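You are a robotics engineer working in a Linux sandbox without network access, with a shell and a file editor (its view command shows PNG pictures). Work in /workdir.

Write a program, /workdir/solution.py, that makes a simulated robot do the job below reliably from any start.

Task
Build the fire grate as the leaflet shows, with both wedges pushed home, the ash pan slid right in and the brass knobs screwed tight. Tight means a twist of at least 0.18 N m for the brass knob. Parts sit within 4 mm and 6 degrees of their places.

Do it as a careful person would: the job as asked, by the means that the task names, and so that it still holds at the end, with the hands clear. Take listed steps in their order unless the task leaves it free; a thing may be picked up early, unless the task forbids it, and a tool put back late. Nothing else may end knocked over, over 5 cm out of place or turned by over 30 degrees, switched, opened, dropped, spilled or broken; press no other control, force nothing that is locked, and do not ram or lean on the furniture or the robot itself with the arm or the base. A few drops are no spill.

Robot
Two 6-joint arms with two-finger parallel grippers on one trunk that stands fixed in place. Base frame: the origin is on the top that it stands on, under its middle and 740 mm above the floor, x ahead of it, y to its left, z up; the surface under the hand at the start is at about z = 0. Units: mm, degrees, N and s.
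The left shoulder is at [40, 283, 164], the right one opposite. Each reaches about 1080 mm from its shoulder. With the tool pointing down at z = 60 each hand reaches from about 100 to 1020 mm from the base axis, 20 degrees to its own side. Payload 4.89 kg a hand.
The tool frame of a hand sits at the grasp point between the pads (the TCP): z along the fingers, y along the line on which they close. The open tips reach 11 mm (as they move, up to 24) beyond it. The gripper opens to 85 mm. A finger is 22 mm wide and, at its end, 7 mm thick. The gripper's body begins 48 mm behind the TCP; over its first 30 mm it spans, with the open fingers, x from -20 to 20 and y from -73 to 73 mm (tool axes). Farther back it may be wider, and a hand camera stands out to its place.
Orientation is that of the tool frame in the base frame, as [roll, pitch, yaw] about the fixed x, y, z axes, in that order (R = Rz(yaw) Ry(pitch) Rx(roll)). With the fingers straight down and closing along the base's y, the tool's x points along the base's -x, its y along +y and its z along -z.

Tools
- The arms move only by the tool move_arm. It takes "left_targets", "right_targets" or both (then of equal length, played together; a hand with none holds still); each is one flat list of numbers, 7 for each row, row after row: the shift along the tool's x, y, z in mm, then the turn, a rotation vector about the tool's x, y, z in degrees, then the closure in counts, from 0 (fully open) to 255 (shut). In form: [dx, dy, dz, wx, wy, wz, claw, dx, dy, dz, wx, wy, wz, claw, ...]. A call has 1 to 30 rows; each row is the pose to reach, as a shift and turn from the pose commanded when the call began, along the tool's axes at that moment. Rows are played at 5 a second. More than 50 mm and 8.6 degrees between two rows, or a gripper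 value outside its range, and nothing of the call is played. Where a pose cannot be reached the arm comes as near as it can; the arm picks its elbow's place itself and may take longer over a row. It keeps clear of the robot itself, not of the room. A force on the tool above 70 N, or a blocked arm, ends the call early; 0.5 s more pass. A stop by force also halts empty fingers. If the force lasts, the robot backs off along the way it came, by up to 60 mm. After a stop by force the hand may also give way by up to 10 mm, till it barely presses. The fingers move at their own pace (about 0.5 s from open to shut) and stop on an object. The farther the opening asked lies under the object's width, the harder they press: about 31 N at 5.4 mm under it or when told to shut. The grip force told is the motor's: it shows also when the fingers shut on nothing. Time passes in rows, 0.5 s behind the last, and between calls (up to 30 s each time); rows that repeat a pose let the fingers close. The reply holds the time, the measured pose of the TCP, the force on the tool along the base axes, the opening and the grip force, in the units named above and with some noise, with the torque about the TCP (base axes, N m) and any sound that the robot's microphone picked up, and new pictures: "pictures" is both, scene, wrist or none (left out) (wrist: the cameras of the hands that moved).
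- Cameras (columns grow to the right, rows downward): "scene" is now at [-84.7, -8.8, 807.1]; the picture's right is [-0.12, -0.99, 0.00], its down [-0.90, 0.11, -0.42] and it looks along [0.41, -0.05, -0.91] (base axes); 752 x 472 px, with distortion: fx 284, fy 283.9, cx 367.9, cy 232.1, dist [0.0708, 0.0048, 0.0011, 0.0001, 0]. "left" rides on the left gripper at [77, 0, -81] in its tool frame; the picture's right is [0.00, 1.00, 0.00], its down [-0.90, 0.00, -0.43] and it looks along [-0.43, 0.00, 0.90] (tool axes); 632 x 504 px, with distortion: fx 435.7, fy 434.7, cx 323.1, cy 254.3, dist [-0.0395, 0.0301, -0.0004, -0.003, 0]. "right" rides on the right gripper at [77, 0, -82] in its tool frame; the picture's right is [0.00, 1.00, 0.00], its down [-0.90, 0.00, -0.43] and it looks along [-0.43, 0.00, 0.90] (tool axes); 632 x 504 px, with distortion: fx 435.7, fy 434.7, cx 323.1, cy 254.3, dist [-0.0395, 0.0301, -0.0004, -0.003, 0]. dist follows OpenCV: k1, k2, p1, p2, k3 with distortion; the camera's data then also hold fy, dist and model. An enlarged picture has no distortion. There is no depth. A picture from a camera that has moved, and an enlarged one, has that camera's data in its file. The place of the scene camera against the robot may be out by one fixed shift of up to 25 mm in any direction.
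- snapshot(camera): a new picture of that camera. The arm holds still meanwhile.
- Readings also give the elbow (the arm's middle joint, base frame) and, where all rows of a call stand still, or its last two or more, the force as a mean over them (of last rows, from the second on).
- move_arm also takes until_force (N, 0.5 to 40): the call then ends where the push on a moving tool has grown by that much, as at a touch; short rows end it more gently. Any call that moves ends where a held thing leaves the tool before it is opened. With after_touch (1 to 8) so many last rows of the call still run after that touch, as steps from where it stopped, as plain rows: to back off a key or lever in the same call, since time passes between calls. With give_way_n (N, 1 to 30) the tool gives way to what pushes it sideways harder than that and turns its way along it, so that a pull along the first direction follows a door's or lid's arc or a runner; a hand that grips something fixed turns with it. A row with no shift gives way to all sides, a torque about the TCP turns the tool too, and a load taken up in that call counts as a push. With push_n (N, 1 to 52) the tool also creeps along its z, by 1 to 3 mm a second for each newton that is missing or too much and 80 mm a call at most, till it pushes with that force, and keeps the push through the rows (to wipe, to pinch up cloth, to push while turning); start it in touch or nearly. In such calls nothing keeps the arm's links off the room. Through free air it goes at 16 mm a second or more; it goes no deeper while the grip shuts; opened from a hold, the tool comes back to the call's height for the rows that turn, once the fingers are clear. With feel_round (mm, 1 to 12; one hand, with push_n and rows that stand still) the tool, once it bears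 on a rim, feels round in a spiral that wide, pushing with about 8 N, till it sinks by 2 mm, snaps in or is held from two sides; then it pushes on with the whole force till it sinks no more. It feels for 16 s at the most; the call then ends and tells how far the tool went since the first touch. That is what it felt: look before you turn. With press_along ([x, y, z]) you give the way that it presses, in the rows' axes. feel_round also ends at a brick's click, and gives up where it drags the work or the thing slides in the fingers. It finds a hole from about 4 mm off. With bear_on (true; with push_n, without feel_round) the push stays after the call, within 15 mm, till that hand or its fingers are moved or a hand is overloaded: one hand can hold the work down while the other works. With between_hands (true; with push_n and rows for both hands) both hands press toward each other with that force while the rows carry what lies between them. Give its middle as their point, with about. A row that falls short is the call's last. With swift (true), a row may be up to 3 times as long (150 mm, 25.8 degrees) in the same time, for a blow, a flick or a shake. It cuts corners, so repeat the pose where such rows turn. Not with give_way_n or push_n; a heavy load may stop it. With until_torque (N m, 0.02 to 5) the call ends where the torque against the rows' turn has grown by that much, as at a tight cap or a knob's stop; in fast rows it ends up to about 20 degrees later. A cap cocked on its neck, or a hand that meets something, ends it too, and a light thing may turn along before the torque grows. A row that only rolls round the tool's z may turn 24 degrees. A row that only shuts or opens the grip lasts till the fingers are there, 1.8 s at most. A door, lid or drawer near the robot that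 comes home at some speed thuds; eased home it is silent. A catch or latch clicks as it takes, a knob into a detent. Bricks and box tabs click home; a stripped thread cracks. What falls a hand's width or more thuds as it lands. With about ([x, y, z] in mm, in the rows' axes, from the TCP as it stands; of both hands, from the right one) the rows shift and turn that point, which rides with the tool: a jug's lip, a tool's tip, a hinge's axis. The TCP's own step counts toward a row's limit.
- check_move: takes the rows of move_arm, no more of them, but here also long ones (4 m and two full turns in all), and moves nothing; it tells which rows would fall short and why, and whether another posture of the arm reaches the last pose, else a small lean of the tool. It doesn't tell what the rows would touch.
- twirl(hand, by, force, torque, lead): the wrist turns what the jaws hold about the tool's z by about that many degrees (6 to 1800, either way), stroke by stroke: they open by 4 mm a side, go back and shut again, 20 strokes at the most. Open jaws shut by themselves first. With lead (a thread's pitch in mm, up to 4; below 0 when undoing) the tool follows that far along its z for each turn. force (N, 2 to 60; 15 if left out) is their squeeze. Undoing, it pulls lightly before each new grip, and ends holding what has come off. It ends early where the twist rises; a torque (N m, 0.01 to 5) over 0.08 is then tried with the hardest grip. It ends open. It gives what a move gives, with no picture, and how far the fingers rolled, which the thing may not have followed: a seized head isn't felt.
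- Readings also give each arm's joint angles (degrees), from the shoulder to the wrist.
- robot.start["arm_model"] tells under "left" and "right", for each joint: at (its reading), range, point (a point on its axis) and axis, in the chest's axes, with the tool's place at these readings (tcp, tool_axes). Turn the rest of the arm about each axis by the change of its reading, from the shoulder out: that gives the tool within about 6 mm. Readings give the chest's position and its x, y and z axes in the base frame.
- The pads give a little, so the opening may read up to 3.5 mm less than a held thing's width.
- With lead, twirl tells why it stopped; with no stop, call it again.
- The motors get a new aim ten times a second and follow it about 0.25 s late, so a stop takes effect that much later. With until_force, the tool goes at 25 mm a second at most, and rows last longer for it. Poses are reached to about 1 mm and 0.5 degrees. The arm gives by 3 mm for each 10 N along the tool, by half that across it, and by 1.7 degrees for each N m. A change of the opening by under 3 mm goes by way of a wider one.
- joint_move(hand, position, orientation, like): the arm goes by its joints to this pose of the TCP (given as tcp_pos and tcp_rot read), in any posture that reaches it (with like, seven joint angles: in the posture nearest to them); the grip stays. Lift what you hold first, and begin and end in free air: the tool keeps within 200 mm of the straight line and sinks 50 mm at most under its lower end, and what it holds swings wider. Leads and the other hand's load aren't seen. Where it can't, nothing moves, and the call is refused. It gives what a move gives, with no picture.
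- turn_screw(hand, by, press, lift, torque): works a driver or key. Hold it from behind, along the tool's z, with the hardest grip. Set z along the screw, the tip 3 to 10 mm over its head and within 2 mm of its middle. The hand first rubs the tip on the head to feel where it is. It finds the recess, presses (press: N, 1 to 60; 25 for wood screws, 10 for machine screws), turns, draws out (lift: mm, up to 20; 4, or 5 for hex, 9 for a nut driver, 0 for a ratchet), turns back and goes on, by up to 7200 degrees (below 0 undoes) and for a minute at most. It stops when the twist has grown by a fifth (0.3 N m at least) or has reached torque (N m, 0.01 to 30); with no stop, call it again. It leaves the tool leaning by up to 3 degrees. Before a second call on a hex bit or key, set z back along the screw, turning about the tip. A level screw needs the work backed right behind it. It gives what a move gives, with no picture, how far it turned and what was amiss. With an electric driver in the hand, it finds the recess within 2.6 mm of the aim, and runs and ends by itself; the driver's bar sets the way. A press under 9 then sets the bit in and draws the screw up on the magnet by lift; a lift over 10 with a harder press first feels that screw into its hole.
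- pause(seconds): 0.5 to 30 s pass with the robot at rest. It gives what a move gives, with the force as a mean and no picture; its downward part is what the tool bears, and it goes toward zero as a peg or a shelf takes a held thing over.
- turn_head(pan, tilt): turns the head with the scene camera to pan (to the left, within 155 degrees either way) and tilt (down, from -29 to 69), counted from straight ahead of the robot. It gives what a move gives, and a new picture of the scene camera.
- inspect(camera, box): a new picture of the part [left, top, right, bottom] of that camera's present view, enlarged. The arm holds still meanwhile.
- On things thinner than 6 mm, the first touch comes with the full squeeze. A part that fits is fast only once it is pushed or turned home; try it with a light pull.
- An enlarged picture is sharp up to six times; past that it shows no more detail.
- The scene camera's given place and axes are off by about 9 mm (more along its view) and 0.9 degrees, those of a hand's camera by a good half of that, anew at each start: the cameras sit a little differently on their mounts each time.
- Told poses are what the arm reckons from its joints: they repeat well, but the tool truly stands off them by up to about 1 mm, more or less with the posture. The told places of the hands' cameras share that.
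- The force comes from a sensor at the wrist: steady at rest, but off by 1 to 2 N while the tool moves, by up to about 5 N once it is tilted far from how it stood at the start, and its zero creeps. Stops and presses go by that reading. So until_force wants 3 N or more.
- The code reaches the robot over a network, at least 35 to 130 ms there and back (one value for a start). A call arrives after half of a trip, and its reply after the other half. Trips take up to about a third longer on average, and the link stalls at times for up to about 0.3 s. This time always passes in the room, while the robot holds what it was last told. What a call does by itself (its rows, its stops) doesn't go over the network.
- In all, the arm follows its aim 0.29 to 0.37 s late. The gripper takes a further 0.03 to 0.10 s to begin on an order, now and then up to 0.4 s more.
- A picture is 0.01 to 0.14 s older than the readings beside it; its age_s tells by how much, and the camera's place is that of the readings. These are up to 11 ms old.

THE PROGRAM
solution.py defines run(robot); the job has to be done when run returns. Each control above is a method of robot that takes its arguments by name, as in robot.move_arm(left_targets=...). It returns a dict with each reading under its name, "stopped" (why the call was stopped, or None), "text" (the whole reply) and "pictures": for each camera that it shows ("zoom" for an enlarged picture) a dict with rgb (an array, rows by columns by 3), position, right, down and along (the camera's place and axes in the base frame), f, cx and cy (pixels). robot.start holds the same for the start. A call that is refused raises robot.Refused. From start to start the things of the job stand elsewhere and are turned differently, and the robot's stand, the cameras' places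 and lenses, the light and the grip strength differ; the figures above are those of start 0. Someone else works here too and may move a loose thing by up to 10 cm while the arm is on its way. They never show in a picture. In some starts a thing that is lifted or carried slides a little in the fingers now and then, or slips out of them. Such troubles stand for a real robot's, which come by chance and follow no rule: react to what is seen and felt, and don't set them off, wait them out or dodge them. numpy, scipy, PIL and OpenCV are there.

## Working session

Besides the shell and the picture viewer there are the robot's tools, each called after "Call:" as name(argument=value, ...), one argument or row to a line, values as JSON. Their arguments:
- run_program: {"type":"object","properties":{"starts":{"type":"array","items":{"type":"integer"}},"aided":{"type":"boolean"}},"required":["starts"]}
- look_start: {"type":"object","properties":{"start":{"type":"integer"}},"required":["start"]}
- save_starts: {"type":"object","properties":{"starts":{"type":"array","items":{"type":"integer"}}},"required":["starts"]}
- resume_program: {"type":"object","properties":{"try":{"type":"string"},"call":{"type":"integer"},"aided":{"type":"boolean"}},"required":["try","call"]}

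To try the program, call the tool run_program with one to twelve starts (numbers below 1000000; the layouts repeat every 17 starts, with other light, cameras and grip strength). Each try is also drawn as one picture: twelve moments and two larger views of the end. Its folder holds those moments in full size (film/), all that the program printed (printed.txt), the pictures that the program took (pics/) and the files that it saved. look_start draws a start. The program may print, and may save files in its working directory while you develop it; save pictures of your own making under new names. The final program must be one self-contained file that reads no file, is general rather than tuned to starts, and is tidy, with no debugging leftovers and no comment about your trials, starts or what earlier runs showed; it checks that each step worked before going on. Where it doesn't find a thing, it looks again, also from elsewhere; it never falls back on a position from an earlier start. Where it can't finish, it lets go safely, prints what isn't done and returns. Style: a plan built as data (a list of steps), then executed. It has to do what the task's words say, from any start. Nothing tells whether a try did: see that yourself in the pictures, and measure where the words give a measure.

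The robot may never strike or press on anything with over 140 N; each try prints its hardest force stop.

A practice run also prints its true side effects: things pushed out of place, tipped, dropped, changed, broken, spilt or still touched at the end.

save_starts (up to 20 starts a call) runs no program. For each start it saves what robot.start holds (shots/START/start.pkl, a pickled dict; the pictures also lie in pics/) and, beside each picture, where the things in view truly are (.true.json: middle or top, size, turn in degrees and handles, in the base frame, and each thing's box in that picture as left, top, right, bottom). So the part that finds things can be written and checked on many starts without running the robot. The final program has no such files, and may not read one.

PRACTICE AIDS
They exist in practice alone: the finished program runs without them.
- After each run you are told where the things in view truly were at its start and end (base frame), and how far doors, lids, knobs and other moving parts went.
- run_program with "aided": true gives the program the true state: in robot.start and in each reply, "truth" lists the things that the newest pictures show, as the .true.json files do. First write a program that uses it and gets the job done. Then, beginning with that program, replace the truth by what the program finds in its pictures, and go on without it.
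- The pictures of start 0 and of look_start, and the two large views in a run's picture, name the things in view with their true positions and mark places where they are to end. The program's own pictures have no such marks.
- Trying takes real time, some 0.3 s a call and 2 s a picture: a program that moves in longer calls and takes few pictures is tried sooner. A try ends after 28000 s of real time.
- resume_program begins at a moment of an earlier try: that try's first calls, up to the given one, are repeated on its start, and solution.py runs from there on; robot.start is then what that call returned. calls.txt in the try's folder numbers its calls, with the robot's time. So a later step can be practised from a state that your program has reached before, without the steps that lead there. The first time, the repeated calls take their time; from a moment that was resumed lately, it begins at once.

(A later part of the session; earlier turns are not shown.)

View /workdir/v/a.png

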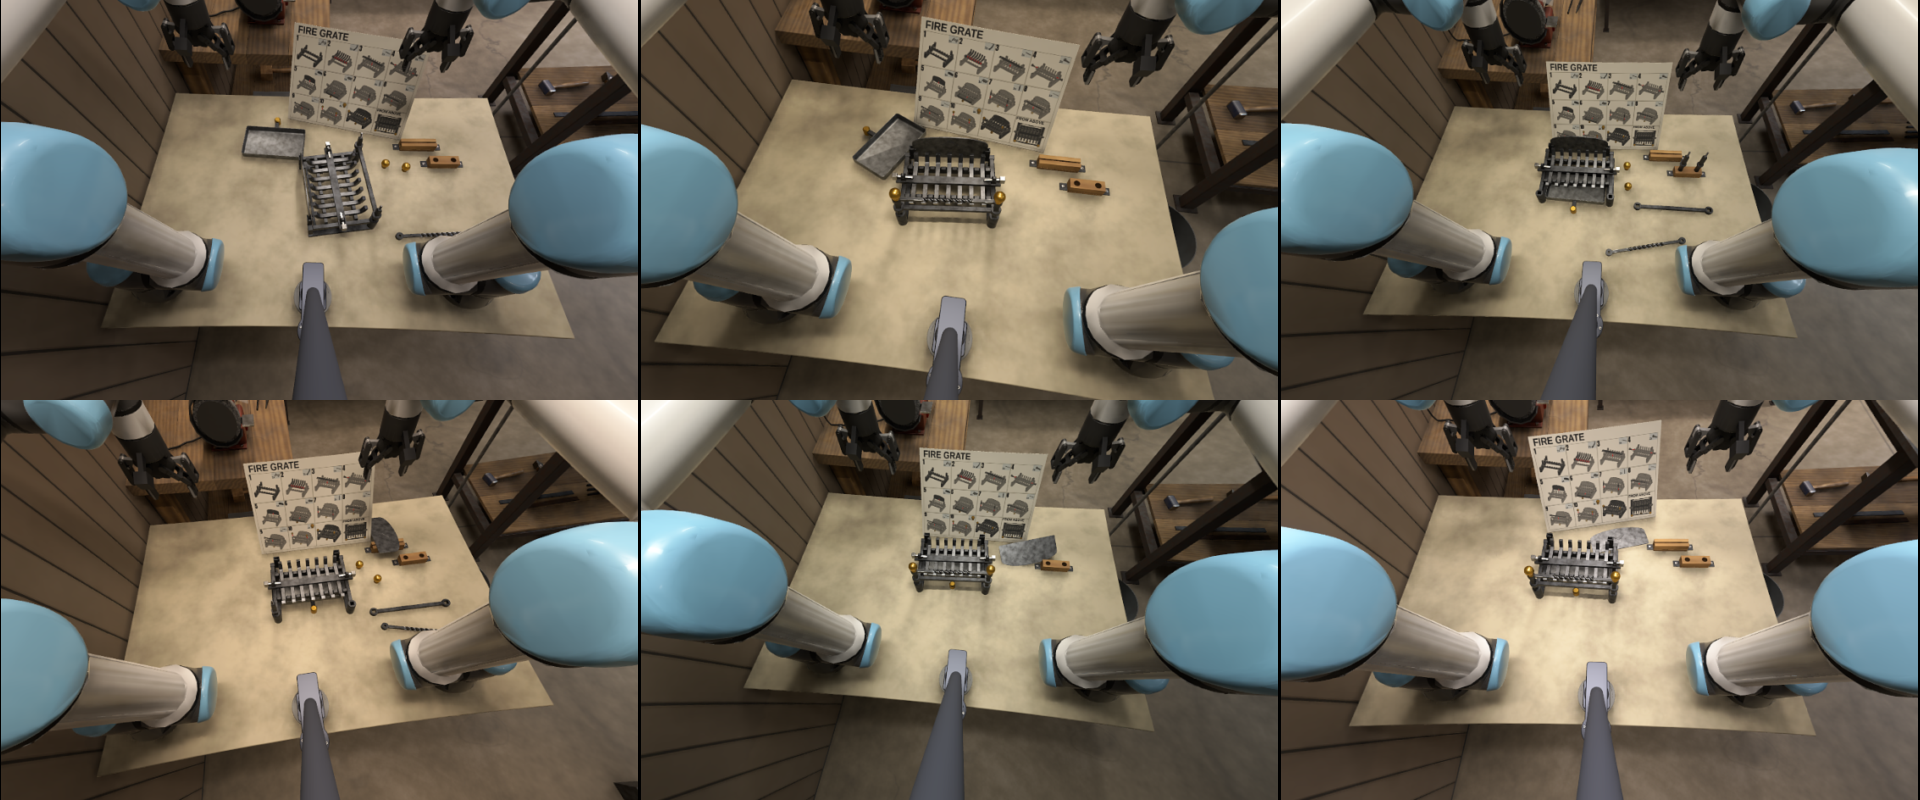

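```bash
cd /workdir && cat src/e_find.py src/c_parts.py
```

```text
# ---------------------------------------------------------------------------
# Finding things on the table
# ---------------------------------------------------------------------------

BORNE_OUT, CERTAIN = 0.6, 0.78
CELL = 2.0
CHART_SIZE = (396, 596)
CARGO = {"fireback holder": [("fireback", shift(z=8))], "post holder": [("post", shift(x, 0, 4)) for x in (-29, 29)]}
SCREENS = ("mast", "leaflet")
REVERSIBLE = ("keeper", "plain rail", "twisted rail")
SIDES_UP = [turn(X, 0), turn(X, 90), turn(X, -90), turn(Y, -90), turn(Y, 90), turn(X, 180)]


def with_cargo(body):
    return [body] + [Body(kind, local, body) for kind, local in CARGO.get(body.kind, ())]


def spread_out(points, count):
    chosen, distance = [], np.full(len(points), np.inf)
    while len(chosen) < min(count, len(points)):
        chosen.append(points[distance.argmax()])
        distance = np.minimum(distance, np.linalg.norm(points - chosen[-1], axis=1))
    return np.array(chosen)


@lru_cache(maxsize=None)
def stencil(kind):
    """For a thing that stands upright: its pose, points on its top, and points on the table around it."""
    group = with_cargo(Body(kind, np.eye(4)))
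    corners = np.vstack([carry(b.T, b.shape.corners) for b in group])
    step = 1.0 + 0.012 * group[0].shape.radius
    axes = [np.arange(low, high, step) for low, high in zip(corners.min(0) - (9, 9, 0), corners.max(0) + 9)]
    grid = np.stack(np.meshgrid(*axes[:2], [0.0], indexing="ij"), -1)[:, :, 0]
    for z in np.arange(corners[:, 2].max() - 0.5, 0, -1.5):
        for body in group:
            bare = np.nonzero(grid[..., 2] == 0)
            grid[(*bare, 2)] = z * (body.shape.distance(carry(inv(body.T), grid[bare] + z * Z)) < step / 4)
    covered = grid[..., 2] > 0
    inward, outward = (step * cv2.distanceTransform(np.uint8(m), cv2.DIST_L2, 3) for m in (covered, ~covered))
    top = spread_out(grid[np.abs(inward - 5) < 3.1], 50)
    grid[..., 2] = cv2.dilate(grid[..., 2], np.ones((2 * round(8 / step) + 1,) * 2))
    around = spread_out(grid[np.abs(outward - 6.5) < 1.7], 50)
    centre = np.r_[top[np.linalg.norm(top - top.mean(0), axis=1).argmin(), :2], 0]
    return pose(-centre), top - centre, around - centre


def overlap(body, others):
    points = carry(body.T, body.shape.points[::3])
    return any(np.mean(other.shape.distance(carry(inv(other.T), points)) < 1.0) > 0.12 for other in others)


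def drift(body, T):
    """How far any corner of a body is from where it would be in another pose."""
    return np.abs(carry(body.T - T, body.shape.corners)).max()


def well_seen(sights):
    return sum(s.matches()[1] >= 12 for s in sights) >= 2


def refit(views, group, screens, mm, degrees):
    """Fits the first body of a group, which carries the others, where it stands. Returns the support."""
    scan(sights_of(views, group, screens), sliding(group[0], mm, degrees), 2.5)
    return settle(sights_of(views, group, screens), sliding(group[0], 3, 5))


class Chart:
    """Where, by several views, something other than the bare table or a known body is seen."""

    def __init__(self, views, table, known):
        self.views, self.known, self.maps = views, list(known), []
        self.T = table.T @ shift(*-np.multiply(CHART_SIZE, CELL / 2))
        for view in views:
            free = self.uncovered(view, self.known)
            if free.sum() > 500:
                light = np.log(self.from_above(view, view.image ** 2 / 4 - 8) + 1e-3)
                hue, level = light[..., ::2] - light[..., 1:2], light[..., 1]
                odd_hue = np.linalg.norm(hue - np.median(hue[free], 0), axis=2)
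                table_level = np.minimum(np.where(free, level, 0), np.percentile(level[free], 90))
                table_level = cv2.morphologyEx(np.float32(table_level), cv2.MORPH_CLOSE, np.ones((21, 21)))
                thing = np.maximum(ramp(odd_hue, 0.05, 0.12), ramp(table_level - level, 0.25, 0.6))
                self.maps.append((view, np.float32(np.dstack([thing * free, free]))))

    def from_above(self, view, image):
        L = (inv(view.T) @ self.T)[:3, [0, 1, 3]] * (CELL, CELL, 1)
        return cv2.warpPerspective(image, view.K @ L, CHART_SIZE, flags=cv2.INTER_LINEAR | cv2.WARP_INVERSE_MAP)

    def uncovered(self, view, bodies):
        mask = view.clear.copy()
        for body in [*bodies, *view.grippers]:
            view.paint(mask, body.shape.solids, body.T, 0)
        return self.from_above(view, cv2.erode(mask, np.ones((5, 5)))) > 0

    def layer(self, z):
        """For each cell at a height, the share of views that see something along it."""
        total = np.zeros((*CHART_SIZE[::-1], 2), np.float32)
        for view, chart in self.maps:
            x, y, height = carry(inv(self.T), view.T[:3, 3])
            k = max(0.05, 1 - z / height)
            total += cv2.warpAffine(chart, np.array([[k, 0, (1 - k) * x / CELL], [0, k, (1 - k) * y / CELL]]), CHART_SIZE)
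        return np.pad((total[..., 0] + 0.04) / (total[..., 1] + 0.1), 120, constant_values=0.4)

    def guesses(self, kind, count):
        """The poses at which a thing's stencil suits the chart best, with their scores."""
        layer = lru_cache(maxsize=None)(self.layer)
        rest, top, around = stencil(kind)
        width, points, found = layer(0).shape[1], np.r_[top, around], []
        weights = np.r_[np.full(len(top), 1 / len(top)), np.full(len(around), -0.7 / len(around))]
        heights = 5 * np.rint(points[:, 2] / 5)
        anchors = np.flatnonzero(layer(heights[np.abs(top[:, :2]).sum(1).argmin()]) > 0.45)
        best, best_yaw = np.zeros(len(anchors)), np.zeros(len(anchors))
        for yaw in np.arange(0, 360, 450 / SHAPES[kind].radius):
            offsets = np.rint(carry(turn(Z, yaw), points)[:, :2] / CELL).astype(int) @ (1, width)
            score = sum(w * layer(z).take(anchors + o) for w, z, o in zip(weights, heights, offsets))
            best_yaw[score > best] = yaw
            best = np.maximum(best, score)
        places = CELL * (np.c_[anchors % width, anchors // width] - 120)
        while len(found) < count and best.max(initial=0) > 0.35:
            i = best.argmax()
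            found.append((float(best[i]), self.T @ flat(*places[i], best_yaw[i]) @ rest))
            best[np.linalg.norm(places - places[i], axis=1) < 20] = 0
        return found

    def find(self, kind, wanted):
        """Up to `wanted` things of a kind that are not yet known, each followed by what it carries."""
        trials, sure = [], {}
        for score, T in self.guesses(kind, 6 * wanted + 6):
            group = with_cargo(Body(kind, T))
            better = [body for body in sure if sure[body] > score + 0.12]
            if len(better) < wanted and len(trials) < 3 * wanted + 6 and not overlap(group[0], self.known + better):
                share = refit(self.views, group, self.known + group, 8, 12)
                trials.append((share + score / 2, share, group))
                if share > CERTAIN and not overlap(group[0], sure):
                    sure[group[0]] = score
        found = []
        for merit, share, group in sorted(trials, key=lambda trial: -trial[0]):
            if share > BORNE_OUT and len(found) < wanted and not overlap(group[0], self.known):
                found.append(group)
                self.known += group
        print('   find', kind, [(round(s, 2), round(2 * (m - s), 2)) for m, s, g in trials if g in found], 'not', max([(round(s, 2), round(2 * (m - s), 2)) for m, s, g in trials if not overlap(g[0], self.known)], default=0))  #DBG
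        for view, chart in self.maps:
            chart *= self.uncovered(view, sum(found, []))[..., None]
        return sum(found, [])


def near_brass(view):
    warmth = np.log(view.image[..., 0] / view.image[..., 2])
    return cv2.dilate(np.uint8(warmth > np.median(warmth) + 0.15), np.ones((7, 7)))


def at_rest(part):
    """Tidies the measured pose of a part: the right way up if both ways are alike, and level if it nearly is."""
    T = part.T
    if T[2, 2] < 0 and part.kind in REVERSIBLE:
        T = T @ shift(z=2 * part.shape.middle[2]) @ turn(X, 180)
    if T[2, 2] > math.cos(2.5 / part.shape.radius) and abs(T[2, 3]) < 3:
        T = flat(*part.middle[:2], heading(T[:3, 0])) @ shift(*-part.shape.middle[:2])
    part.put(T)
    part.put(shift(z=max(0, -part.lowest)) @ T)
    return part


class Clues:
    """The edges in some views that no known body explains, and the points in space at which they meet."""

    def __init__(self, views, table, known, brass=False):
        self.views, self.known, self.brass = views, list(known), brass
        self.maps = [self.unexplained(view, table) for view in views]
        grid = carry(table.T, np.mgrid[-396:400:8, -596:600:8, 6:170:10].reshape(3, -1).T)
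        near, seen = np.zeros((2, len(grid)))
        for view, maps in zip(views, self.maps):
            local = carry(inv(view.T), grid)
            distance = maps.min(0)[view.cells(view.pixels(local))]
            seen += distance < UNSEEN
            near += (distance < UNSEEN) & (distance * local[:, 2] < 6 * view.focal[0])
        share = near / (seen + 1)
        self.points, self.weights = grid[share > 0.55], share[share > 0.55] ** 8

    def unexplained(self, view, table):
        """Edge maps of what is not known, in which what lies behind known bodies counts as unseen."""
        mask, covered = np.zeros((2, *view.clear.shape), np.uint8)
        view.paint(mask, [box(x, x + 99, y, y + 99, 0, 0) for x in range(-396, 396, 99) for y in range(-594, 594, 99)],
                   table.T, 1)
        for body in [*view.grippers, *(body for body in self.known if body.kind in SCREENS)]:
            view.paint(mask, body.shape.solids, body.T, 0)
        mask = cv2.erode(mask & view.clear, np.ones((9, 9)))
        for body in self.known:
            view.paint(covered, body.shape.solids, body.T, 1)
            sight = Sight(view, body, self.known, most=3000)
            ends = [view.pixels(carry(sight.L, sight.points + mm * sight.tangents)) for mm in (-2, 2)]
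            if len(sight.points):
                cv2.polylines(mask, np.stack(ends, 1).round().astype(np.int32), False, 0, 5)
        maps = view.edge_maps((mask & near_brass(view) if self.brass else mask) > 0)
        return np.where((covered >= mask) & (maps > 3), UNSEEN, maps)

    def spots(self, count):
        """The places at which most is unexplained."""
        weights, found = self.weights.copy(), []
        centres = self.points[np.argsort(-weights)[:3000:6]]
        around = cdist(centres, self.points)
        while len(found) < count and weights.any():
            best = ((around < 40) @ weights).argmax()
            found.append(centres[best])
            weights[around[best] < 160] = 0
        return found

    def guess(self, shape, side_up, rng, count=12000):
        """The pose with about that side up in which a shape explains the clues best."""
        probe = cdist(spread_out(shape.points, 40), shape.points).argmin(1)
        points, tangents = shape.points[probe] - shape.middle, shape.tangents[probe]

        def score(R, t, tolerance):
            t[:, 2] = np.maximum(t[:, 2], -(R[:, 2] @ points.T).min(1))
            return sum(view.fitness(maps, R, t, points, tangents, tolerance, unseen=0.22)
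                       for view, maps in zip(self.views, self.maps))

        tilts = rng.normal(size=(count, 2)) * rng.choice([2, 12, 25], (count, 1))
        R = Rotation.from_euler("xyz", np.c_[tilts, rng.uniform(0, 360, count)], degrees=True).as_matrix() @ side_up[:3, :3]
        t = rng.choice(self.points, count, p=self.weights / self.weights.sum())
        t -= np.einsum("nij,nj->ni", R, rng.choice(points, count))
        t[::2, 2] = 0
        scores = np.concatenate([score(R[i:i + 1000], t[i:i + 1000], 8) for i in range(0, count, 1000)])
        for keep, tolerance in ((80, 7), (60, 6), (40, 5), (30, 4), (20, 3), (10, 2.5), (5, 2), (3, 2)):
            best = np.repeat(np.argsort(-scores)[:keep], 1200 // keep)
            steps = rng.normal(size=(keep, 1200 // keep, 6)) * tolerance * rng.uniform(0.2, 0.9, (keep, 1200 // keep, 1))
            steps[:, 0] = 0
            steps = steps.reshape(-1, 6) / np.r_[1, 1, 1, np.sqrt(shape.half @ shape.half - shape.half ** 2)]
            R, t = R[best] @ Rotation.from_rotvec(steps[:, 3:]).as_matrix(), t[best] + steps[:, :3]
            scores = score(R, t, tolerance).reshape(keep, -1)
            scores = np.where(scores == scores.max(1, keepdims=True), scores, 0).ravel()
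        return pose(t[scores.argmax()], R[scores.argmax()]) @ pose(-shape.middle)

    def freshness(self, sights):
        """The share of a body's outline that lies on unexplained edges."""
        hits = sum(s.view.fitness(self.maps[self.views.index(s.view)], s.body.T[None, :3, :3], s.body.T[None, :3, 3],
                                  s.points[s.outline], s.tangents[s.outline], 2, unseen=0)[0] for s in sights)
        return hits / (sum(s.matches()[1] for s in sights) + 4)

    def merit(self, body, likely=False):
        """Fits a body, and tells how well the views bear it out; 0 if they don't, or if nothing carries it."""
        before, slack = body.T, sliding if likely else floating
        scan(sights_of(self.views, [body], self.known), slack(body, 3, 250 / body.shape.radius), 2)
        for _ in range(3):
            sights = sights_of(self.views, [body], self.known)
            share = settle(sights, slack(body, 3, 10)) + 0.2 * self.brass
        fresh, seen = self.freshness(sights) + 0.1 * self.brass, sum(s.matches()[1] for s in sights)
        if likely and drift(body, before) < 8:
            share, fresh = share + 0.08, fresh + 0.2
        merit = (share + fresh) * seen / (seen + 1.5 * body.shape.radius / body.shape.spacing)
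        rest = min(body.lowest, *(max(separation(body, other, 9), -9 * (other.kind not in CARGO)) for other in self.known))
        return merit * (well_seen(sights) and share > 0.71 and fresh > 0.48 and merit > 1.3 and abs(rest) < 4.5)

    def find(self, kind, likely):
        """A part of a kind, in one of the likely poses or in any other; or None."""
        rng = np.random.default_rng(0)
        merits = {body: self.merit(body, level) for level in (True, False) for body in (Body(kind, T) for T in likely)}
        for _ in range(3):
            guesses = [Body(kind, self.guess(SHAPES[kind], side_up, rng)) for side_up in SIDES_UP if self.weights.any()]
            for body in guesses:
                merits[body] = self.merit(body)
                self.weights[np.linalg.norm(self.points - body.middle, axis=1) < 35] = 0
            best = max(merits, key=merits.get)
            if merits[best]:
                print('   found', kind, round(merits[best], 2), best.middle, best.T[2, :3])  #DBG
                return at_rest(best)
        print('   not found', kind)  #DBG
        return None


# ---------------------------------------------------------------------------
# The kit. The frame's x runs across the grate and its y from front to back.
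# ---------------------------------------------------------------------------

SIDE, FRONT, SLOT, NOTCH = 122.0, -97.0, 93.0, 31.0


def frame_solids():
    lug = [stack((48, 5.8, 6.8), (65.2, 5.8, 6.8)), stack((77.2, 5.8, 6.8), (81, 5.8, 6.8), (87, 2.9, 3.5)),
           *both_sides([box(-5.8, 5.8, 3.4, 6.8, 65.2, 77.2)], 1)]
    cheek = np.array([(x, y, z) for x in (94.3, 113.8) for y, z in ((2, 40), (6.8, 40), (6.8, 82), (5, 82), (2, 75.5))])
    slot = [*both_sides([cheek], 1), box(94.3, 113.8, -6.8, 6.8, 34.4, 40),
            plate([(105.5, 40), (113.8, 40), (113.8, 81), (110, 81), (105.5, 72)], 2)]
    side = [box(109, 135.5, -90, 99.8, 0, 7.5), box(116.6, 127.5, -87, 86.3, 34.2, 48),
            box(114.3, 129.8, 86.3, 99.8, 7.5, 48), *moved(lug, SIDE), *moved(slot, y=SLOT),
            *moved(eye(13.3, 6.3, 4, 0, 55.8), SIDE, FRONT)]
    tooth = stack((47.8, 8.9, 4.8), (52, 8.9, 4.8), (56, 6.1, 4.8))
    bearer = [box(-116.6, 116.6, -4.8, 4.8, 34.6, 47.8)] + [tooth + X * (i - 3.5) * NOTCH for i in range(8)]
    return both_sides(side) + both_sides(moved(bearer, y=45), 1) + [box(-109, 109, 72.2, 79.8, 0.5, 8)]


def bar_solids():
    cuts = [[(54.6, 5), (52.8, 14.6)], [(65.7, 8.9), (60, 16.7)], [(73.1, 18.7), (64.7, 22.8)],
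            [(79.3, 37.3), (70.4, 39.9)]]
    half = [plate(a + b, 5.9) for a, b in zip(cuts, cuts[1:])]
    half.append(plate([(27.5, 0), (36.7, 0), (39.2, 2), (39.2, 5), (27.5, 5)], 5.9))
    return both_sides(half) + [stack((5, 54.6, 5.9), (14.6, 52.8, 5.9))]


def keeper_solids():
    end = [box(128.8, 141.6, -11.3, 11.3, 0, 8), *both_sides([box(115, 128.8, 7.8, 11.3, 0, 8)], 1)]
    return both_sides(end) + [box(-115, 115, -11.3, 11.3, 0, 8)]


def fireback_solids():
    half = [(103, 0), (105, 4), (105, 60.6), (101, 68.6), (93, 74.8), (75, 82.2), (55, 87.1), (35, 90), (12, 91.6)]
    return [plate(half + [(-x, z) for x, z in half], 1.4)]


def pan_solids():
    outer, inner = ([(97.6 * i + r * math.cos(a), 51.6 * j + r * math.sin(a))
                     for k, (i, j) in enumerate(((1, 1), (-1, 1), (-1, -1), (1, -1)))
                     for a in np.radians(90 * k + np.arange(0, 91, 30))] for r in (8, 6.5))
    section = (outer, 12), (outer, 23.8), (inner, 23.8), (inner, 0.3)
    walls = [np.array([(*ring[k], z) for k in (i - 1, i) for ring, z in section]) for i in range(len(outer))]
    return walls + [np.array([(*p, z) for p in inner for z in (0.3, 2)]), box(-6.7, 6.7, -96, -59, 10, 18.5),
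                    lathe((1, 10.8), (24.6, 10.8), (26.6, 8.3)) - 96 * Y]


def twisted_rail_solids():
    end = [*moved(eye(10.9, 3.7, 12, 0, 12), SIDE), box(60, 113, -4.1, 4.1, 1.9, 10.1)]
    return both_sides(end) + [carry(shift(z=6) @ turn(Y, 90), lathe((-60, 5.2), (60, 5.2), sides=12))]


def holder_solids(half_length, height):
    return [box(-half_length, half_length, -16, 16, 0, height), box(-half_length - 22, half_length + 22, -12, 12, 0, 3)]


SHAPES = {kind: Shape(solids, spacing) for kind, solids, spacing in (
    ("frame", frame_solids(), 3.0),
    ("bar", bar_solids(), 3.0),
    ("keeper", keeper_solids(), 3.0),
    ("wedge", [box(-6.8, 6.8, -6.7, 6.7, 0, 17.8), plate([(6.8, 0), (6.8, 12.4), (48.5, 6.6), (48.5, 0)], 2.6)], 1.5),
    ("fireback", fireback_solids(), 3.0),
    ("pan", pan_solids(), 4.0),
    ("post", [stack((0, 4, 4), (4, 5.8, 5.8), (104.2, 5.8, 5.8), (107.8, 4.3, 4.3)),
              lathe((54, 9), (58, 11.3), (61.8, 11.4)), lathe((107, 2.9), (128, 2.9), (129, 2.1), sides=16)], 2.0),
    ("plain rail", both_sides(moved(eye(13, 6.8, 4, 0, 12), SIDE)) + [box(-111, 111, -5.7, 5.7, 0.5, 11)], 3.0),
    ("twisted rail", twisted_rail_solids(), 3.0),
    ("knob", [lathe((0, 8.9), (5.2, 8.9), (7.2, 6.9)),
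              lathe(*[(20.4 - 14 * math.cos(a), 14 * math.sin(a)) for a in np.radians(np.arange(25, 180, 15))],
                    sides=16)], 3.0),
    ("fireback holder", holder_solids(60, 31), 3.0),
    ("post holder", holder_solids(48, 30), 3.0),
    ("table", [box(-400, 400, -600, 600, -30, 0)], 20.0),
    ("leaflet", [plate([(-2, 0), (148, 265), (152, 0)], 210)], 10.0),
    ("mast", [lathe((0, 54), (80, 54), sides=12) - 5 * X, box(-120, 80, -28, 28, 76, 116),
              np.r_[lathe((100, 24), sides=8), lathe((750, 24), sides=8) - 200 * X]], 10.0),
)}
OPEN = 85


def finger_reach(opening):
    """How far the finger tips stand out beyond the TCP."""
    return math.sqrt(57.15 ** 2 - (opening / 2 - 5) ** 2) - 32.5


@lru_cache(maxsize=None)
def gripper_shape(opening):
    h, tip = opening / 2, finger_reach(opening)
    knuckle = max(h + 34, 67)
    sections = [(7.5, h, h + 13.5, tip - 33), (14.5, h, h + 32, tip - 43), (18, h / 2, h + 37, tip - 52),
                (21, 0, knuckle, -64), (21, 0, knuckle, -78), (21, 0, 38, -100)]
    link = np.array([(i * x, y, z) for x, y0, y1, z in sections for i in (-1, 1) for y in (y0, y1)])
    finger = [box(-11, 11, h, h + 6.5, tip - 37.5, tip), box(-7.5, 7.5, h, h + 13.5, tip - 37.5, tip - 6), link]
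    body = [stack((-48, 21, 40), (-78, 30, 40), (-104, 38, 30)), lathe((-104, 39), (-142, 39), sides=8),
            box(-56, -30, -22, 22, -126, -84), box(64, 102, -17, 17, -122, -80), box(30, 80, -17, 17, -142, -110)]
    return Shape(both_sides(finger, 1) + body, 12.0)


class Body:
    """Something with a pose, which may ride on another body."""

    def __init__(self, kind, local, on=None):
        self.kind, self.local, self.on = kind, local, on
        self.shape = SHAPES.get(kind)

    @property
    def T(self):
        return self.local if self.on is None else self.on.T @ self.local

    def put(self, T, on=None):
        self.local, self.on = T if on is None else inv(on.T) @ T, on

    @property
    def middle(self):
        return carry(self.T, self.shape.middle)

    @property
    def lowest(self):
        return carry(self.T, self.shape.corners)[:, 2].min()


def gripper(T, opening):
    body = Body("gripper", T)
    body.shape = gripper_shape(round(np.clip(opening, 0, OPEN)))
    return body


def separation(a, b, limit):
    L = inv(a.T) @ b.T
    if np.linalg.norm(carry(L, b.shape.middle) - a.shape.middle) > a.shape.radius + b.shape.radius + limit:
        return limit
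    return b.shape.nearest(carry(inv(L), a.shape.cloud), a.shape.nearest(carry(L, b.shape.cloud), limit))
```

```bash
cd /workdir && cat src/d_view.py src/b_shape.py; cat src/0_doc.py
```

```text
# ---------------------------------------------------------------------------
# Pictures, and fitting bodies to their edges
# ---------------------------------------------------------------------------

DIRECTIONS = 8
UNSEEN = 255


def sample(image, uv):
    uv = np.asarray(uv, np.float32)
    return cv2.remap(image, uv[..., 0], uv[..., 1], cv2.INTER_LINEAR, borderMode=cv2.BORDER_REPLICATE)


def ramp(value, zero, one):
    return np.clip((value - zero) / (one - zero), 0, 1)


def thinned(count, most):
    return np.linspace(0, count - 1, min(count, most)).astype(int)


class View(Body):
    """An undistorted picture from a camera that sits at `mount` on a tool pose."""

    def __init__(self, picture, tool, mount, balls, grippers):
        super().__init__("view", np.eye(4))
        self.tool, self.mount, self.grippers = tool, mount, grippers
        self.focal = np.array([picture["f"], picture.get("fy", picture["f"])])
        self.centre = np.array([picture["cx"], picture["cy"]])
        self.K = np.array([[self.focal[0], 0, self.centre[0]], [0, self.focal[1], self.centre[1]], [0, 0, 1]])
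        self.rgb = np.ascontiguousarray(picture["rgb"])
        self.size = self.rgb.shape[1::-1]
        self.clear = np.ones(self.rgb.shape[:2], np.uint8)
        if picture.get("dist") is not None:
            maps = cv2.initUndistortRectifyMap(self.K, np.array(picture["dist"]), None, self.K, self.size, cv2.CV_32FC1)
            self.rgb = cv2.remap(self.rgb, *maps, cv2.INTER_CUBIC, borderMode=cv2.BORDER_REPLICATE)
            self.clear = cv2.remap(self.clear, *maps, cv2.INTER_NEAREST)
        cv2.rectangle(self.clear, (0, 0), (self.size[0] - 1, self.size[1] - 1), 0, 5)
        self.paint(self.clear, [ball[:3] + BALL * (ball[3] + 5) for ball in balls], np.eye(4), 0)

    @property
    def T(self):
        return self.tool @ self.mount.local @ self.local

    def pixels(self, local):
        return local[..., :2] / np.maximum(local[..., 2:], 5.0) * self.focal + self.centre

    def project(self, points):
        return self.pixels(carry(inv(self.T), points))

    def cells(self, uv):
        uv = np.clip(uv + 0.5, 0, np.subtract(self.size, 1)).astype(int)
        return uv[..., 1], uv[..., 0]

    def paint(self, mask, solids, T, value):
        L = inv(self.T) @ T
        for solid in solids:
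            local = carry(L, solid)
            if local[:, 2].max() > 20:
                cv2.fillConvexPoly(mask, cv2.convexHull(self.pixels(local).round().astype(np.int32)), value)

    @cached_property
    def image(self):
        """Smoothed, on a scale on which grain is about even."""
        return cv2.GaussianBlur(2 * np.sqrt(self.rgb.astype(np.float32) + 10), (0, 0), 0.8)

    @cached_property
    def grain(self):
        return max(0.12, float(np.median(np.linalg.norm(self.image[::3, 2::3] - self.image[::3, :-2:3], axis=2))))

    def edge_maps(self, wanted=True):
        """For each direction, how far each pixel is from a wanted edge that runs across it."""
        dx, dy = (cv2.Sobel(self.image, cv2.CV_32F, *order) * (10 / self.grain) for order in ((1, 0), (0, 1)))
        channel = np.hypot(dx, dy).argmax(2)[..., None]
        dx, dy = (np.take_along_axis(d, channel, 2)[..., 0] for d in (dx, dy))
        edges = wanted & (cv2.Canny(dx.astype(np.int16), dy.astype(np.int16), 100, 200, L2gradient=True) > 0)
        angle = np.arctan2(dy, dx)
        maps = np.array([cv2.distanceTransform(np.uint8(~(edges & (np.abs(np.sin(angle - a)) < 0.4))), cv2.DIST_L2, 3)
                         for a in np.arange(DIRECTIONS, dtype=np.float32) * math.pi / DIRECTIONS])
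        return np.where(self.clear, maps.clip(0, UNSEEN - 1).round(), UNSEEN).astype(np.uint8)

    @cached_property
    def all_edges(self):
        return self.edge_maps()

    def fitness(self, maps, R, t, points, tangents, tolerance, unseen=0.35):
        """For each of many poses of some edge points, how many of them lie near an edge that runs their way."""
        L = inv(self.T)
        rows = np.float32(self.K @ np.dstack([L[:3, :3] @ R, carry(L, t)]))
        probe = np.float32(np.c_[np.r_[points, points + tangents], np.ones(2 * len(points))])
        u, v, depth = (rows[:, k] @ probe.T for k in range(3))
        depth = np.maximum(depth, 20)
        (u, ahead_u), (v, ahead_v), (depth, _) = (np.split(a, 2, axis=1) for a in (u / depth, v / depth, depth))
        direction = np.rint(np.arctan2(u - ahead_u, ahead_v - v) * (DIRECTIONS / math.pi)).astype(int) % DIRECTIONS
        column, row = ((a + 0.5).clip(0, most - 1).astype(int) for a, most in zip((u, v), self.size))
        distance, width = maps[direction, row, column], 1 + float(tolerance * self.focal[0]) / depth
        return np.where(distance == UNSEEN, unseen, np.exp(-(distance / width) ** 2)).sum(1)

    def nearest_edges(self, uv, normal, reach):
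        """For each point, the offset in pixels to the likeliest edge along its normal, and a weight up to 1."""
        line = uv[:, None] + np.arange(-reach - 2, reach + 3)[None, :, None] * normal[:, None]
        side = normal[:, None, ::-1] * (1.5, -1.5)
        profile = sum(sample(self.image, line + k * side) for k in (-1, 0, 1)) / 3
        strength = np.linalg.norm(profile[:, 2:] - profile[:, :-2], axis=2)
        before, here, after = strength[:, :-2], strength[:, 1:-1], strength[:, 2:]
        offsets = np.arange(-reach, reach + 1)
        merit = np.where((here >= before) & (here > after), here, 0) * np.exp(-(offsets / reach) ** 2)
        best = np.arange(len(uv)), merit.argmax(1)
        a, b, c = before[best], here[best], after[best]
        offset = offsets[best[1]] + np.clip((c - a) / (2 * np.maximum(2 * b - a - c, 1e-6)), -0.5, 0.5)
        return offset, np.where(merit[best] > 0, ramp(b, 2.5 * self.grain, 2.5 * self.grain + 2), 0)


class Sight:
    """The edge points of one body that nothing hides in one view."""

    def __init__(self, view, body, screens=(), most=400):
        self.view, self.body, shape = view, body, body.shape
        viewer = carry(inv(body.T), view.T[:3, 3])
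        front1, front2 = (np.sum((viewer - shape.points) * n, 1) > 0 for n in (shape.n1, shape.n2))
        i = np.flatnonzero((front1 != front2) | (front1 & shape.sharp))
        i = i[np.all(np.abs(view.project(carry(body.T, shape.points[i])) / view.size - 0.5) < 0.6, 1)]
        i = i[thinned(len(i), 2 * most)]
        i = i[~shape.hides(shape.points[i] + 0.1 * (shape.n1[i] + shape.n2[i]), viewer, 0.0)]
        for other in [*screens, *view.grippers]:
            if other is not body and len(i):
                L = inv(other.T) @ body.T
                swell = 1.5 if other.kind == "gripper" else 0.3
                i = i[~other.shape.hides(carry(L, shape.points[i]), carry(L, viewer), swell)]
        self.points, self.tangents = shape.points[i], shape.tangents[i]
        beside = self.points + 0.1 * (shape.n1[i] + shape.n2[i])
        self.outline = (front1 != front2)[i] & ~shape.hides(beside, 2 * beside - viewer, 0.0)

    @property
    def L(self):
        return inv(self.view.T) @ self.body.T

    def project(self):
        """Pixels, their normals, pixels per mm, and which points can be used."""
        L = self.L
        local = carry(L, self.points)
        uv = self.view.pixels(local)
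        along = self.view.pixels(local + self.tangents @ L[:3, :3].T) - uv
        length = np.linalg.norm(along, axis=1) + 1e-9
        scale = self.view.focal[0] / np.maximum(local[:, 2], 20)
        usable = (self.view.clear[self.view.cells(uv)] > 0) & (local[:, 2] > 20) & (length > 0.3 * scale)
        return uv, along[:, ::-1] * (1, -1) / length[:, None], np.median(scale), usable

    def matches(self):
        """How many outline points lie on an edge of the picture, and how many could."""
        uv, normal, scale, usable = self.project()
        usable &= self.outline
        offset, weight = self.view.nearest_edges(uv, normal, round(1.5 + scale))
        return np.sum(usable & (weight > 0.15) & (np.abs(offset) < 0.8 + 0.7 * scale)), usable.sum()


def sights_of(views, bodies, screens=()):
    sights = [Sight(view, body, screens) for view in views for body in bodies]
    return [s for s in sights if s.outline.sum() >= 5]


def support(sights):
    """The share of the outline that the pictures bear out."""
    hits, total = np.sum([(0, 4)] + [s.matches() for s in sights], 0)
    return float(hits / total)


class Slack:
    """Lets a body's pose vary along and about the given axes (a pose in the body's own axes)."""

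    def __init__(self, body, amounts, axes=np.eye(4)):
        self.body, self.amounts = body, np.asarray(amounts, float)
        self.before, self.after = body.local @ axes, inv(axes)

    def apply(self, x):
        self.body.local = self.before @ twist(x * self.amounts) @ self.after


def sliding(body, mm, degrees):
    """Slack for a body that stands on something level."""
    return Slack(body, (mm, mm, 0, 0, 0, degrees), inv(body.T) @ pose(body.middle))


def floating(body, mm, degrees):
    """Slack in every direction."""
    return Slack(body, np.repeat([mm, degrees], 3), pose(body.shape.middle))


def adjust(sights, slacks, reaches=(2.5, 1.5, 1.0, 0.8)):
    """Least-squares fit to the edges that lie within each reach (mm); slack amounts are standard deviations."""
    x = np.zeros((len(slacks), 6))
    free = [(i, k) for i, slack in enumerate(slacks) for k in np.flatnonzero(slack.amounts)]
    where = tuple(np.transpose(free))
    for reach in reaches:
        nudged = []
        for i, k in free:
            slacks[i].apply(x[i] + 0.01 * np.eye(6)[k])
            nudged.append([s.L for s in sights])
            slacks[i].apply(x[i])
        H, g = np.eye(len(free)), -x[where]
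        for s, poses in zip(sights, zip(*nudged)):
            uv, normal, scale, usable = s.project()
            offset, weight = s.view.nearest_edges(uv, normal, max(2, round(reach * scale)))
            weight *= usable * np.where(s.outline, 1, 0.4) / (1 + (offset / (0.4 * reach * scale + 0.3)) ** 2) ** 2
            weight /= 1 + (0.4 * scale) ** 2
            J, L = np.zeros((len(free), len(uv))), s.L
            for row, other in zip(J, poses):
                if not np.array_equal(other, L):
                    row[:] = 100 * np.sum((s.view.pixels(carry(other, s.points)) - uv) * normal, 1)
            H += (J * weight) @ J.T
            g += J @ (weight * offset)
        x[where] += np.linalg.solve(H, g)
        for slack, value in zip(slacks, x):
            slack.apply(value)


def scan(sights, slack, tolerance, count=600):
    """Random coarse-to-fine search within a slack, for when a body is too far off for `adjust`."""
    rng, axes, probes = np.random.default_rng(0), slack.body.T @ inv(slack.after), []
    for s in sights:
        i, L = np.flatnonzero(s.outline), inv(axes) @ s.body.T
        i = i[thinned(len(i), 90)]
        probes.append((s.view, carry(L, s.points[i]), s.tangents[i] @ L[:3, :3].T))

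    def merit(x):
        v = x * slack.amounts
        R, t = axes[:3, :3] @ Rotation.from_rotvec(v[:, 3:], degrees=True).as_matrix(), carry(axes, v[:, :3])
        total = sum(view.fitness(view.all_edges, R, t, *probe, tolerance) for view, *probe in probes)
        return (total + 1) * (1 - 0.01 * np.sum(x * x, 1))

    x = rng.uniform(-1, 1, (count, 6)) * (slack.amounts > 0)
    x[0] = 0
    travel = slack.amounts * np.repeat([1, math.radians(slack.body.shape.radius)], 3)
    while True:
        scores = np.concatenate([merit(chunk) for chunk in np.array_split(x, len(x) // 2000 + 1)])
        best = x[np.argsort(-scores)[:15]]
        if tolerance < 0.8:
            return slack.apply(best[0])
        spread = np.minimum(0.5, 0.7 * tolerance / (travel + 1e-9)) * (travel > 0)
        x = np.r_[best, (np.repeat(best, 20, 0) + rng.normal(size=(300, 6)) * spread).clip(-1, 1)]
        tolerance *= 0.6


def settle(sights, slack):
    """Fits within a slack while each view may be off a little. Returns the support."""
    views = dict.fromkeys(s.view for s in sights)
    shifts = [Slack(view, np.r_[1, 1, 0, 0, 0, 0] * math.dist(view.T[:3, 3], slack.body.middle) / 350) for view in views]
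    adjust(sights, [slack, *shifts], (3.5, 2.5, 1.5, 1.0))
    share = support(sights)
    for each in shifts:
        each.apply(np.zeros(6))
    return share


def calibrate(views, frame):
    """Finds where the cameras sit on their mounts, and the frame, from views of it. Returns the poorest support."""
    marks, seen = box(-SIDE, SIDE, FRONT, SLOT, 0, 80), []
    for view in views:
        double = Body("frame", frame.T)
        scan(sights_of([view], [double]), Slack(double, (60, 60, 25, 0, 0, 5)), 7, 12000)
        adjust(sights_of([view], [double]), [Slack(double, (5, 5, 10, 1, 1, 2))], (5, 4, 3, 2, 1.5))
        seen.append(carry(inv(view.T) @ double.T, marks))
    slacks = [sliding(frame, 40, 5)] + [Slack(m, (12, 12, 12, 1, 1, 1)) for m in dict.fromkeys(v.mount for v in views)]

    def misfit(x):
        for slack, value in zip(slacks, x.reshape(-1, 6)):
            slack.apply(value)
        return np.r_[x, np.ravel([carry(v.T, p) - carry(frame.T, marks) for v, p in zip(views, seen)])]

    misfit(least_squares(misfit, np.zeros(6 * len(slacks)), loss="soft_l1").x)
    slacks = [Slack(s.body, s.amounts / 2) for s in slacks] + [Slack(v, (0.3, 0.3, 0.3, 0, 0, 0.03)) for v in views]
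    adjust(sights_of(views, [frame]), slacks, (3, 2, 1.5, 1, 0.8))
    return min(support(sights_of([view], [frame])) for view in views)


# ---------------------------------------------------------------------------
# Shapes: unions of convex solids, with sample points along their edges
# ---------------------------------------------------------------------------

def box(x0, x1, y0, y1, z0, z1):
    return np.array([(x, y, z) for x in (x0, x1) for y in (y0, y1) for z in (z0, z1)], float)


def stack(*levels):
    """A solid through centred rectangles, each given as (z, half length, half width)."""
    return np.array([(i * a, j * b, z) for z, a, b in levels for i in (-1, 1) for j in (-1, 1)], float)


def lathe(*levels, sides=24):
    """A round solid through circles, each given as (z, radius)."""
    angles = np.arange(sides) * 2 * math.pi / sides
    return np.array([(r * math.cos(a), r * math.sin(a), z) for z, r in levels for a in angles])


def plate(outline, half):
    """An outline in x and z, given a thickness along y."""
    return np.array([(x, y, z) for x, z in outline for y in (-half, half)], float)


def eye(radius, hole, corners, z0, z1):
    """A round boss with a regular hole that is 2 * hole across its flats."""
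    step = 2 * math.pi / corners
    solids = []
    for k in range(corners):
        rim = [(radius, (k - 0.5 + i * corners / 24) * step) for i in range(24 // corners + 1)]
        rim += [(hole / math.cos(step / 2), (k + i) * step) for i in (-0.5, 0.5)]
        solids.append(np.array([(r * math.cos(a), r * math.sin(a), z) for r, a in rim for z in (z0, z1)]))
    return solids


def moved(solids, x=0.0, y=0.0, z=0.0):
    return [s + (x, y, z) for s in solids]


def both_sides(solids, axis=0):
    return solids + [s * (1 - 2 * np.eye(3)[axis]) for s in solids]


BALL = lathe((-0.97, 0.4), (-0.4, 0.97), (0.4, 0.97), (0.97, 0.4), sides=8)


class Shape:
    def __init__(self, solids, spacing=3.0):
        self.solids, self.spacing = solids, spacing
        self.corners = np.vstack(solids)
        self.middle = (self.corners.min(0) + self.corners.max(0)) / 2
        self.half = self.corners.max(0) - self.middle
        self.radius = np.linalg.norm(self.corners - self.middle, axis=1).max()
        planes, samples = [], []
        for solid in solids:
            hull = ConvexHull(solid)
            planes.append(np.unique(hull.equations.round(5), axis=0))
            for face, neighbours in enumerate(hull.neighbors):
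                for k, other in enumerate(neighbours):
                    n1, n2 = hull.equations[face, :3], hull.equations[other, :3]
                    if other > face and n1 @ n2 < 0.9995:
                        a, b = solid[np.delete(hull.simplices[face], k)]
                        count = max(1, round(np.linalg.norm(b - a) / spacing))
                        samples += [(a + (b - a) * (i + 0.5) / count, unit(b - a), n1, n2) for i in range(count)]
        self.planes = np.vstack(planes)
        self.first_plane = np.cumsum([0] + [len(p) for p in planes[:-1]])
        p, tangent, n1, n2 = np.array(samples).transpose(1, 0, 2)
        cosine = np.sum(n1 * n2, 1, keepdims=True)
        open_air = np.ones(len(p), bool)
        for n, m in ((n1, n2), (n2, n1)):
            into_face = (cosine * n - m) / np.sqrt(1 - cosine ** 2)
            open_air &= self.distance(p + 0.2 * into_face + 0.05 * n) > 0
        self.points, self.tangents, self.n1, self.n2 = p[open_air], tangent[open_air], n1[open_air], n2[open_air]
        self.sharp = cosine[open_air, 0] < 0.85
        self.cloud = np.r_[self.points, self.corners]

    def distance(self, points):
        """Roughly how far points lie outside the shape; negative inside."""
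        heights = points @ self.planes[:, :3].T + self.planes[:, 3]
        return np.maximum.reduceat(heights, self.first_plane, axis=1).min(1)

    def nearest(self, points, limit):
        """The least distance to any of the points, if under the limit."""
        points = points[np.all(np.abs(points - self.middle) < self.half + limit, 1)]
        return min(limit, self.distance(points).min()) if len(points) else limit

    def hides(self, points, viewer, swell):
        """Which points the shape hides from a viewer; all in the shape's own axes."""
        rays = viewer - points
        along = np.clip(np.sum((self.middle - points) * rays, 1) / np.sum(rays * rays, 1), 0, 1)
        hidden = np.linalg.norm(points + along[:, None] * rays - self.middle, axis=1) < self.radius + 2 * abs(swell)
        if hidden.any():
            height = points[hidden] @ self.planes[:, :3].T + self.planes[:, 3] - swell
            rise = rays[hidden] @ self.planes[:, :3].T + 1e-9
            t = -height / rise
            enter = np.maximum.reduceat(np.where(rise < 0, t, 0), self.first_plane, axis=1).clip(0)
            leave = np.minimum.reduceat(np.where(rise > 0, t, 1), self.first_plane, axis=1).clip(None, 1)
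            hidden[hidden] = ((enter < leave) & (leave < 1)).any(1)
        return hidden
"""Builds the fire grate with two arms.

PLAN, at the end, lists the leaflet's steps. The robot first calibrates its cameras on the frame and finds the parts by
fitting models of them to its pictures. For each step it chooses a hand and a grasp, brings the part over the frame,
measures both again, sets the part in by touch and looks whether it sits. After any trouble it frees its hands, looks
over the table again and goes on from what it finds there.
"""
```

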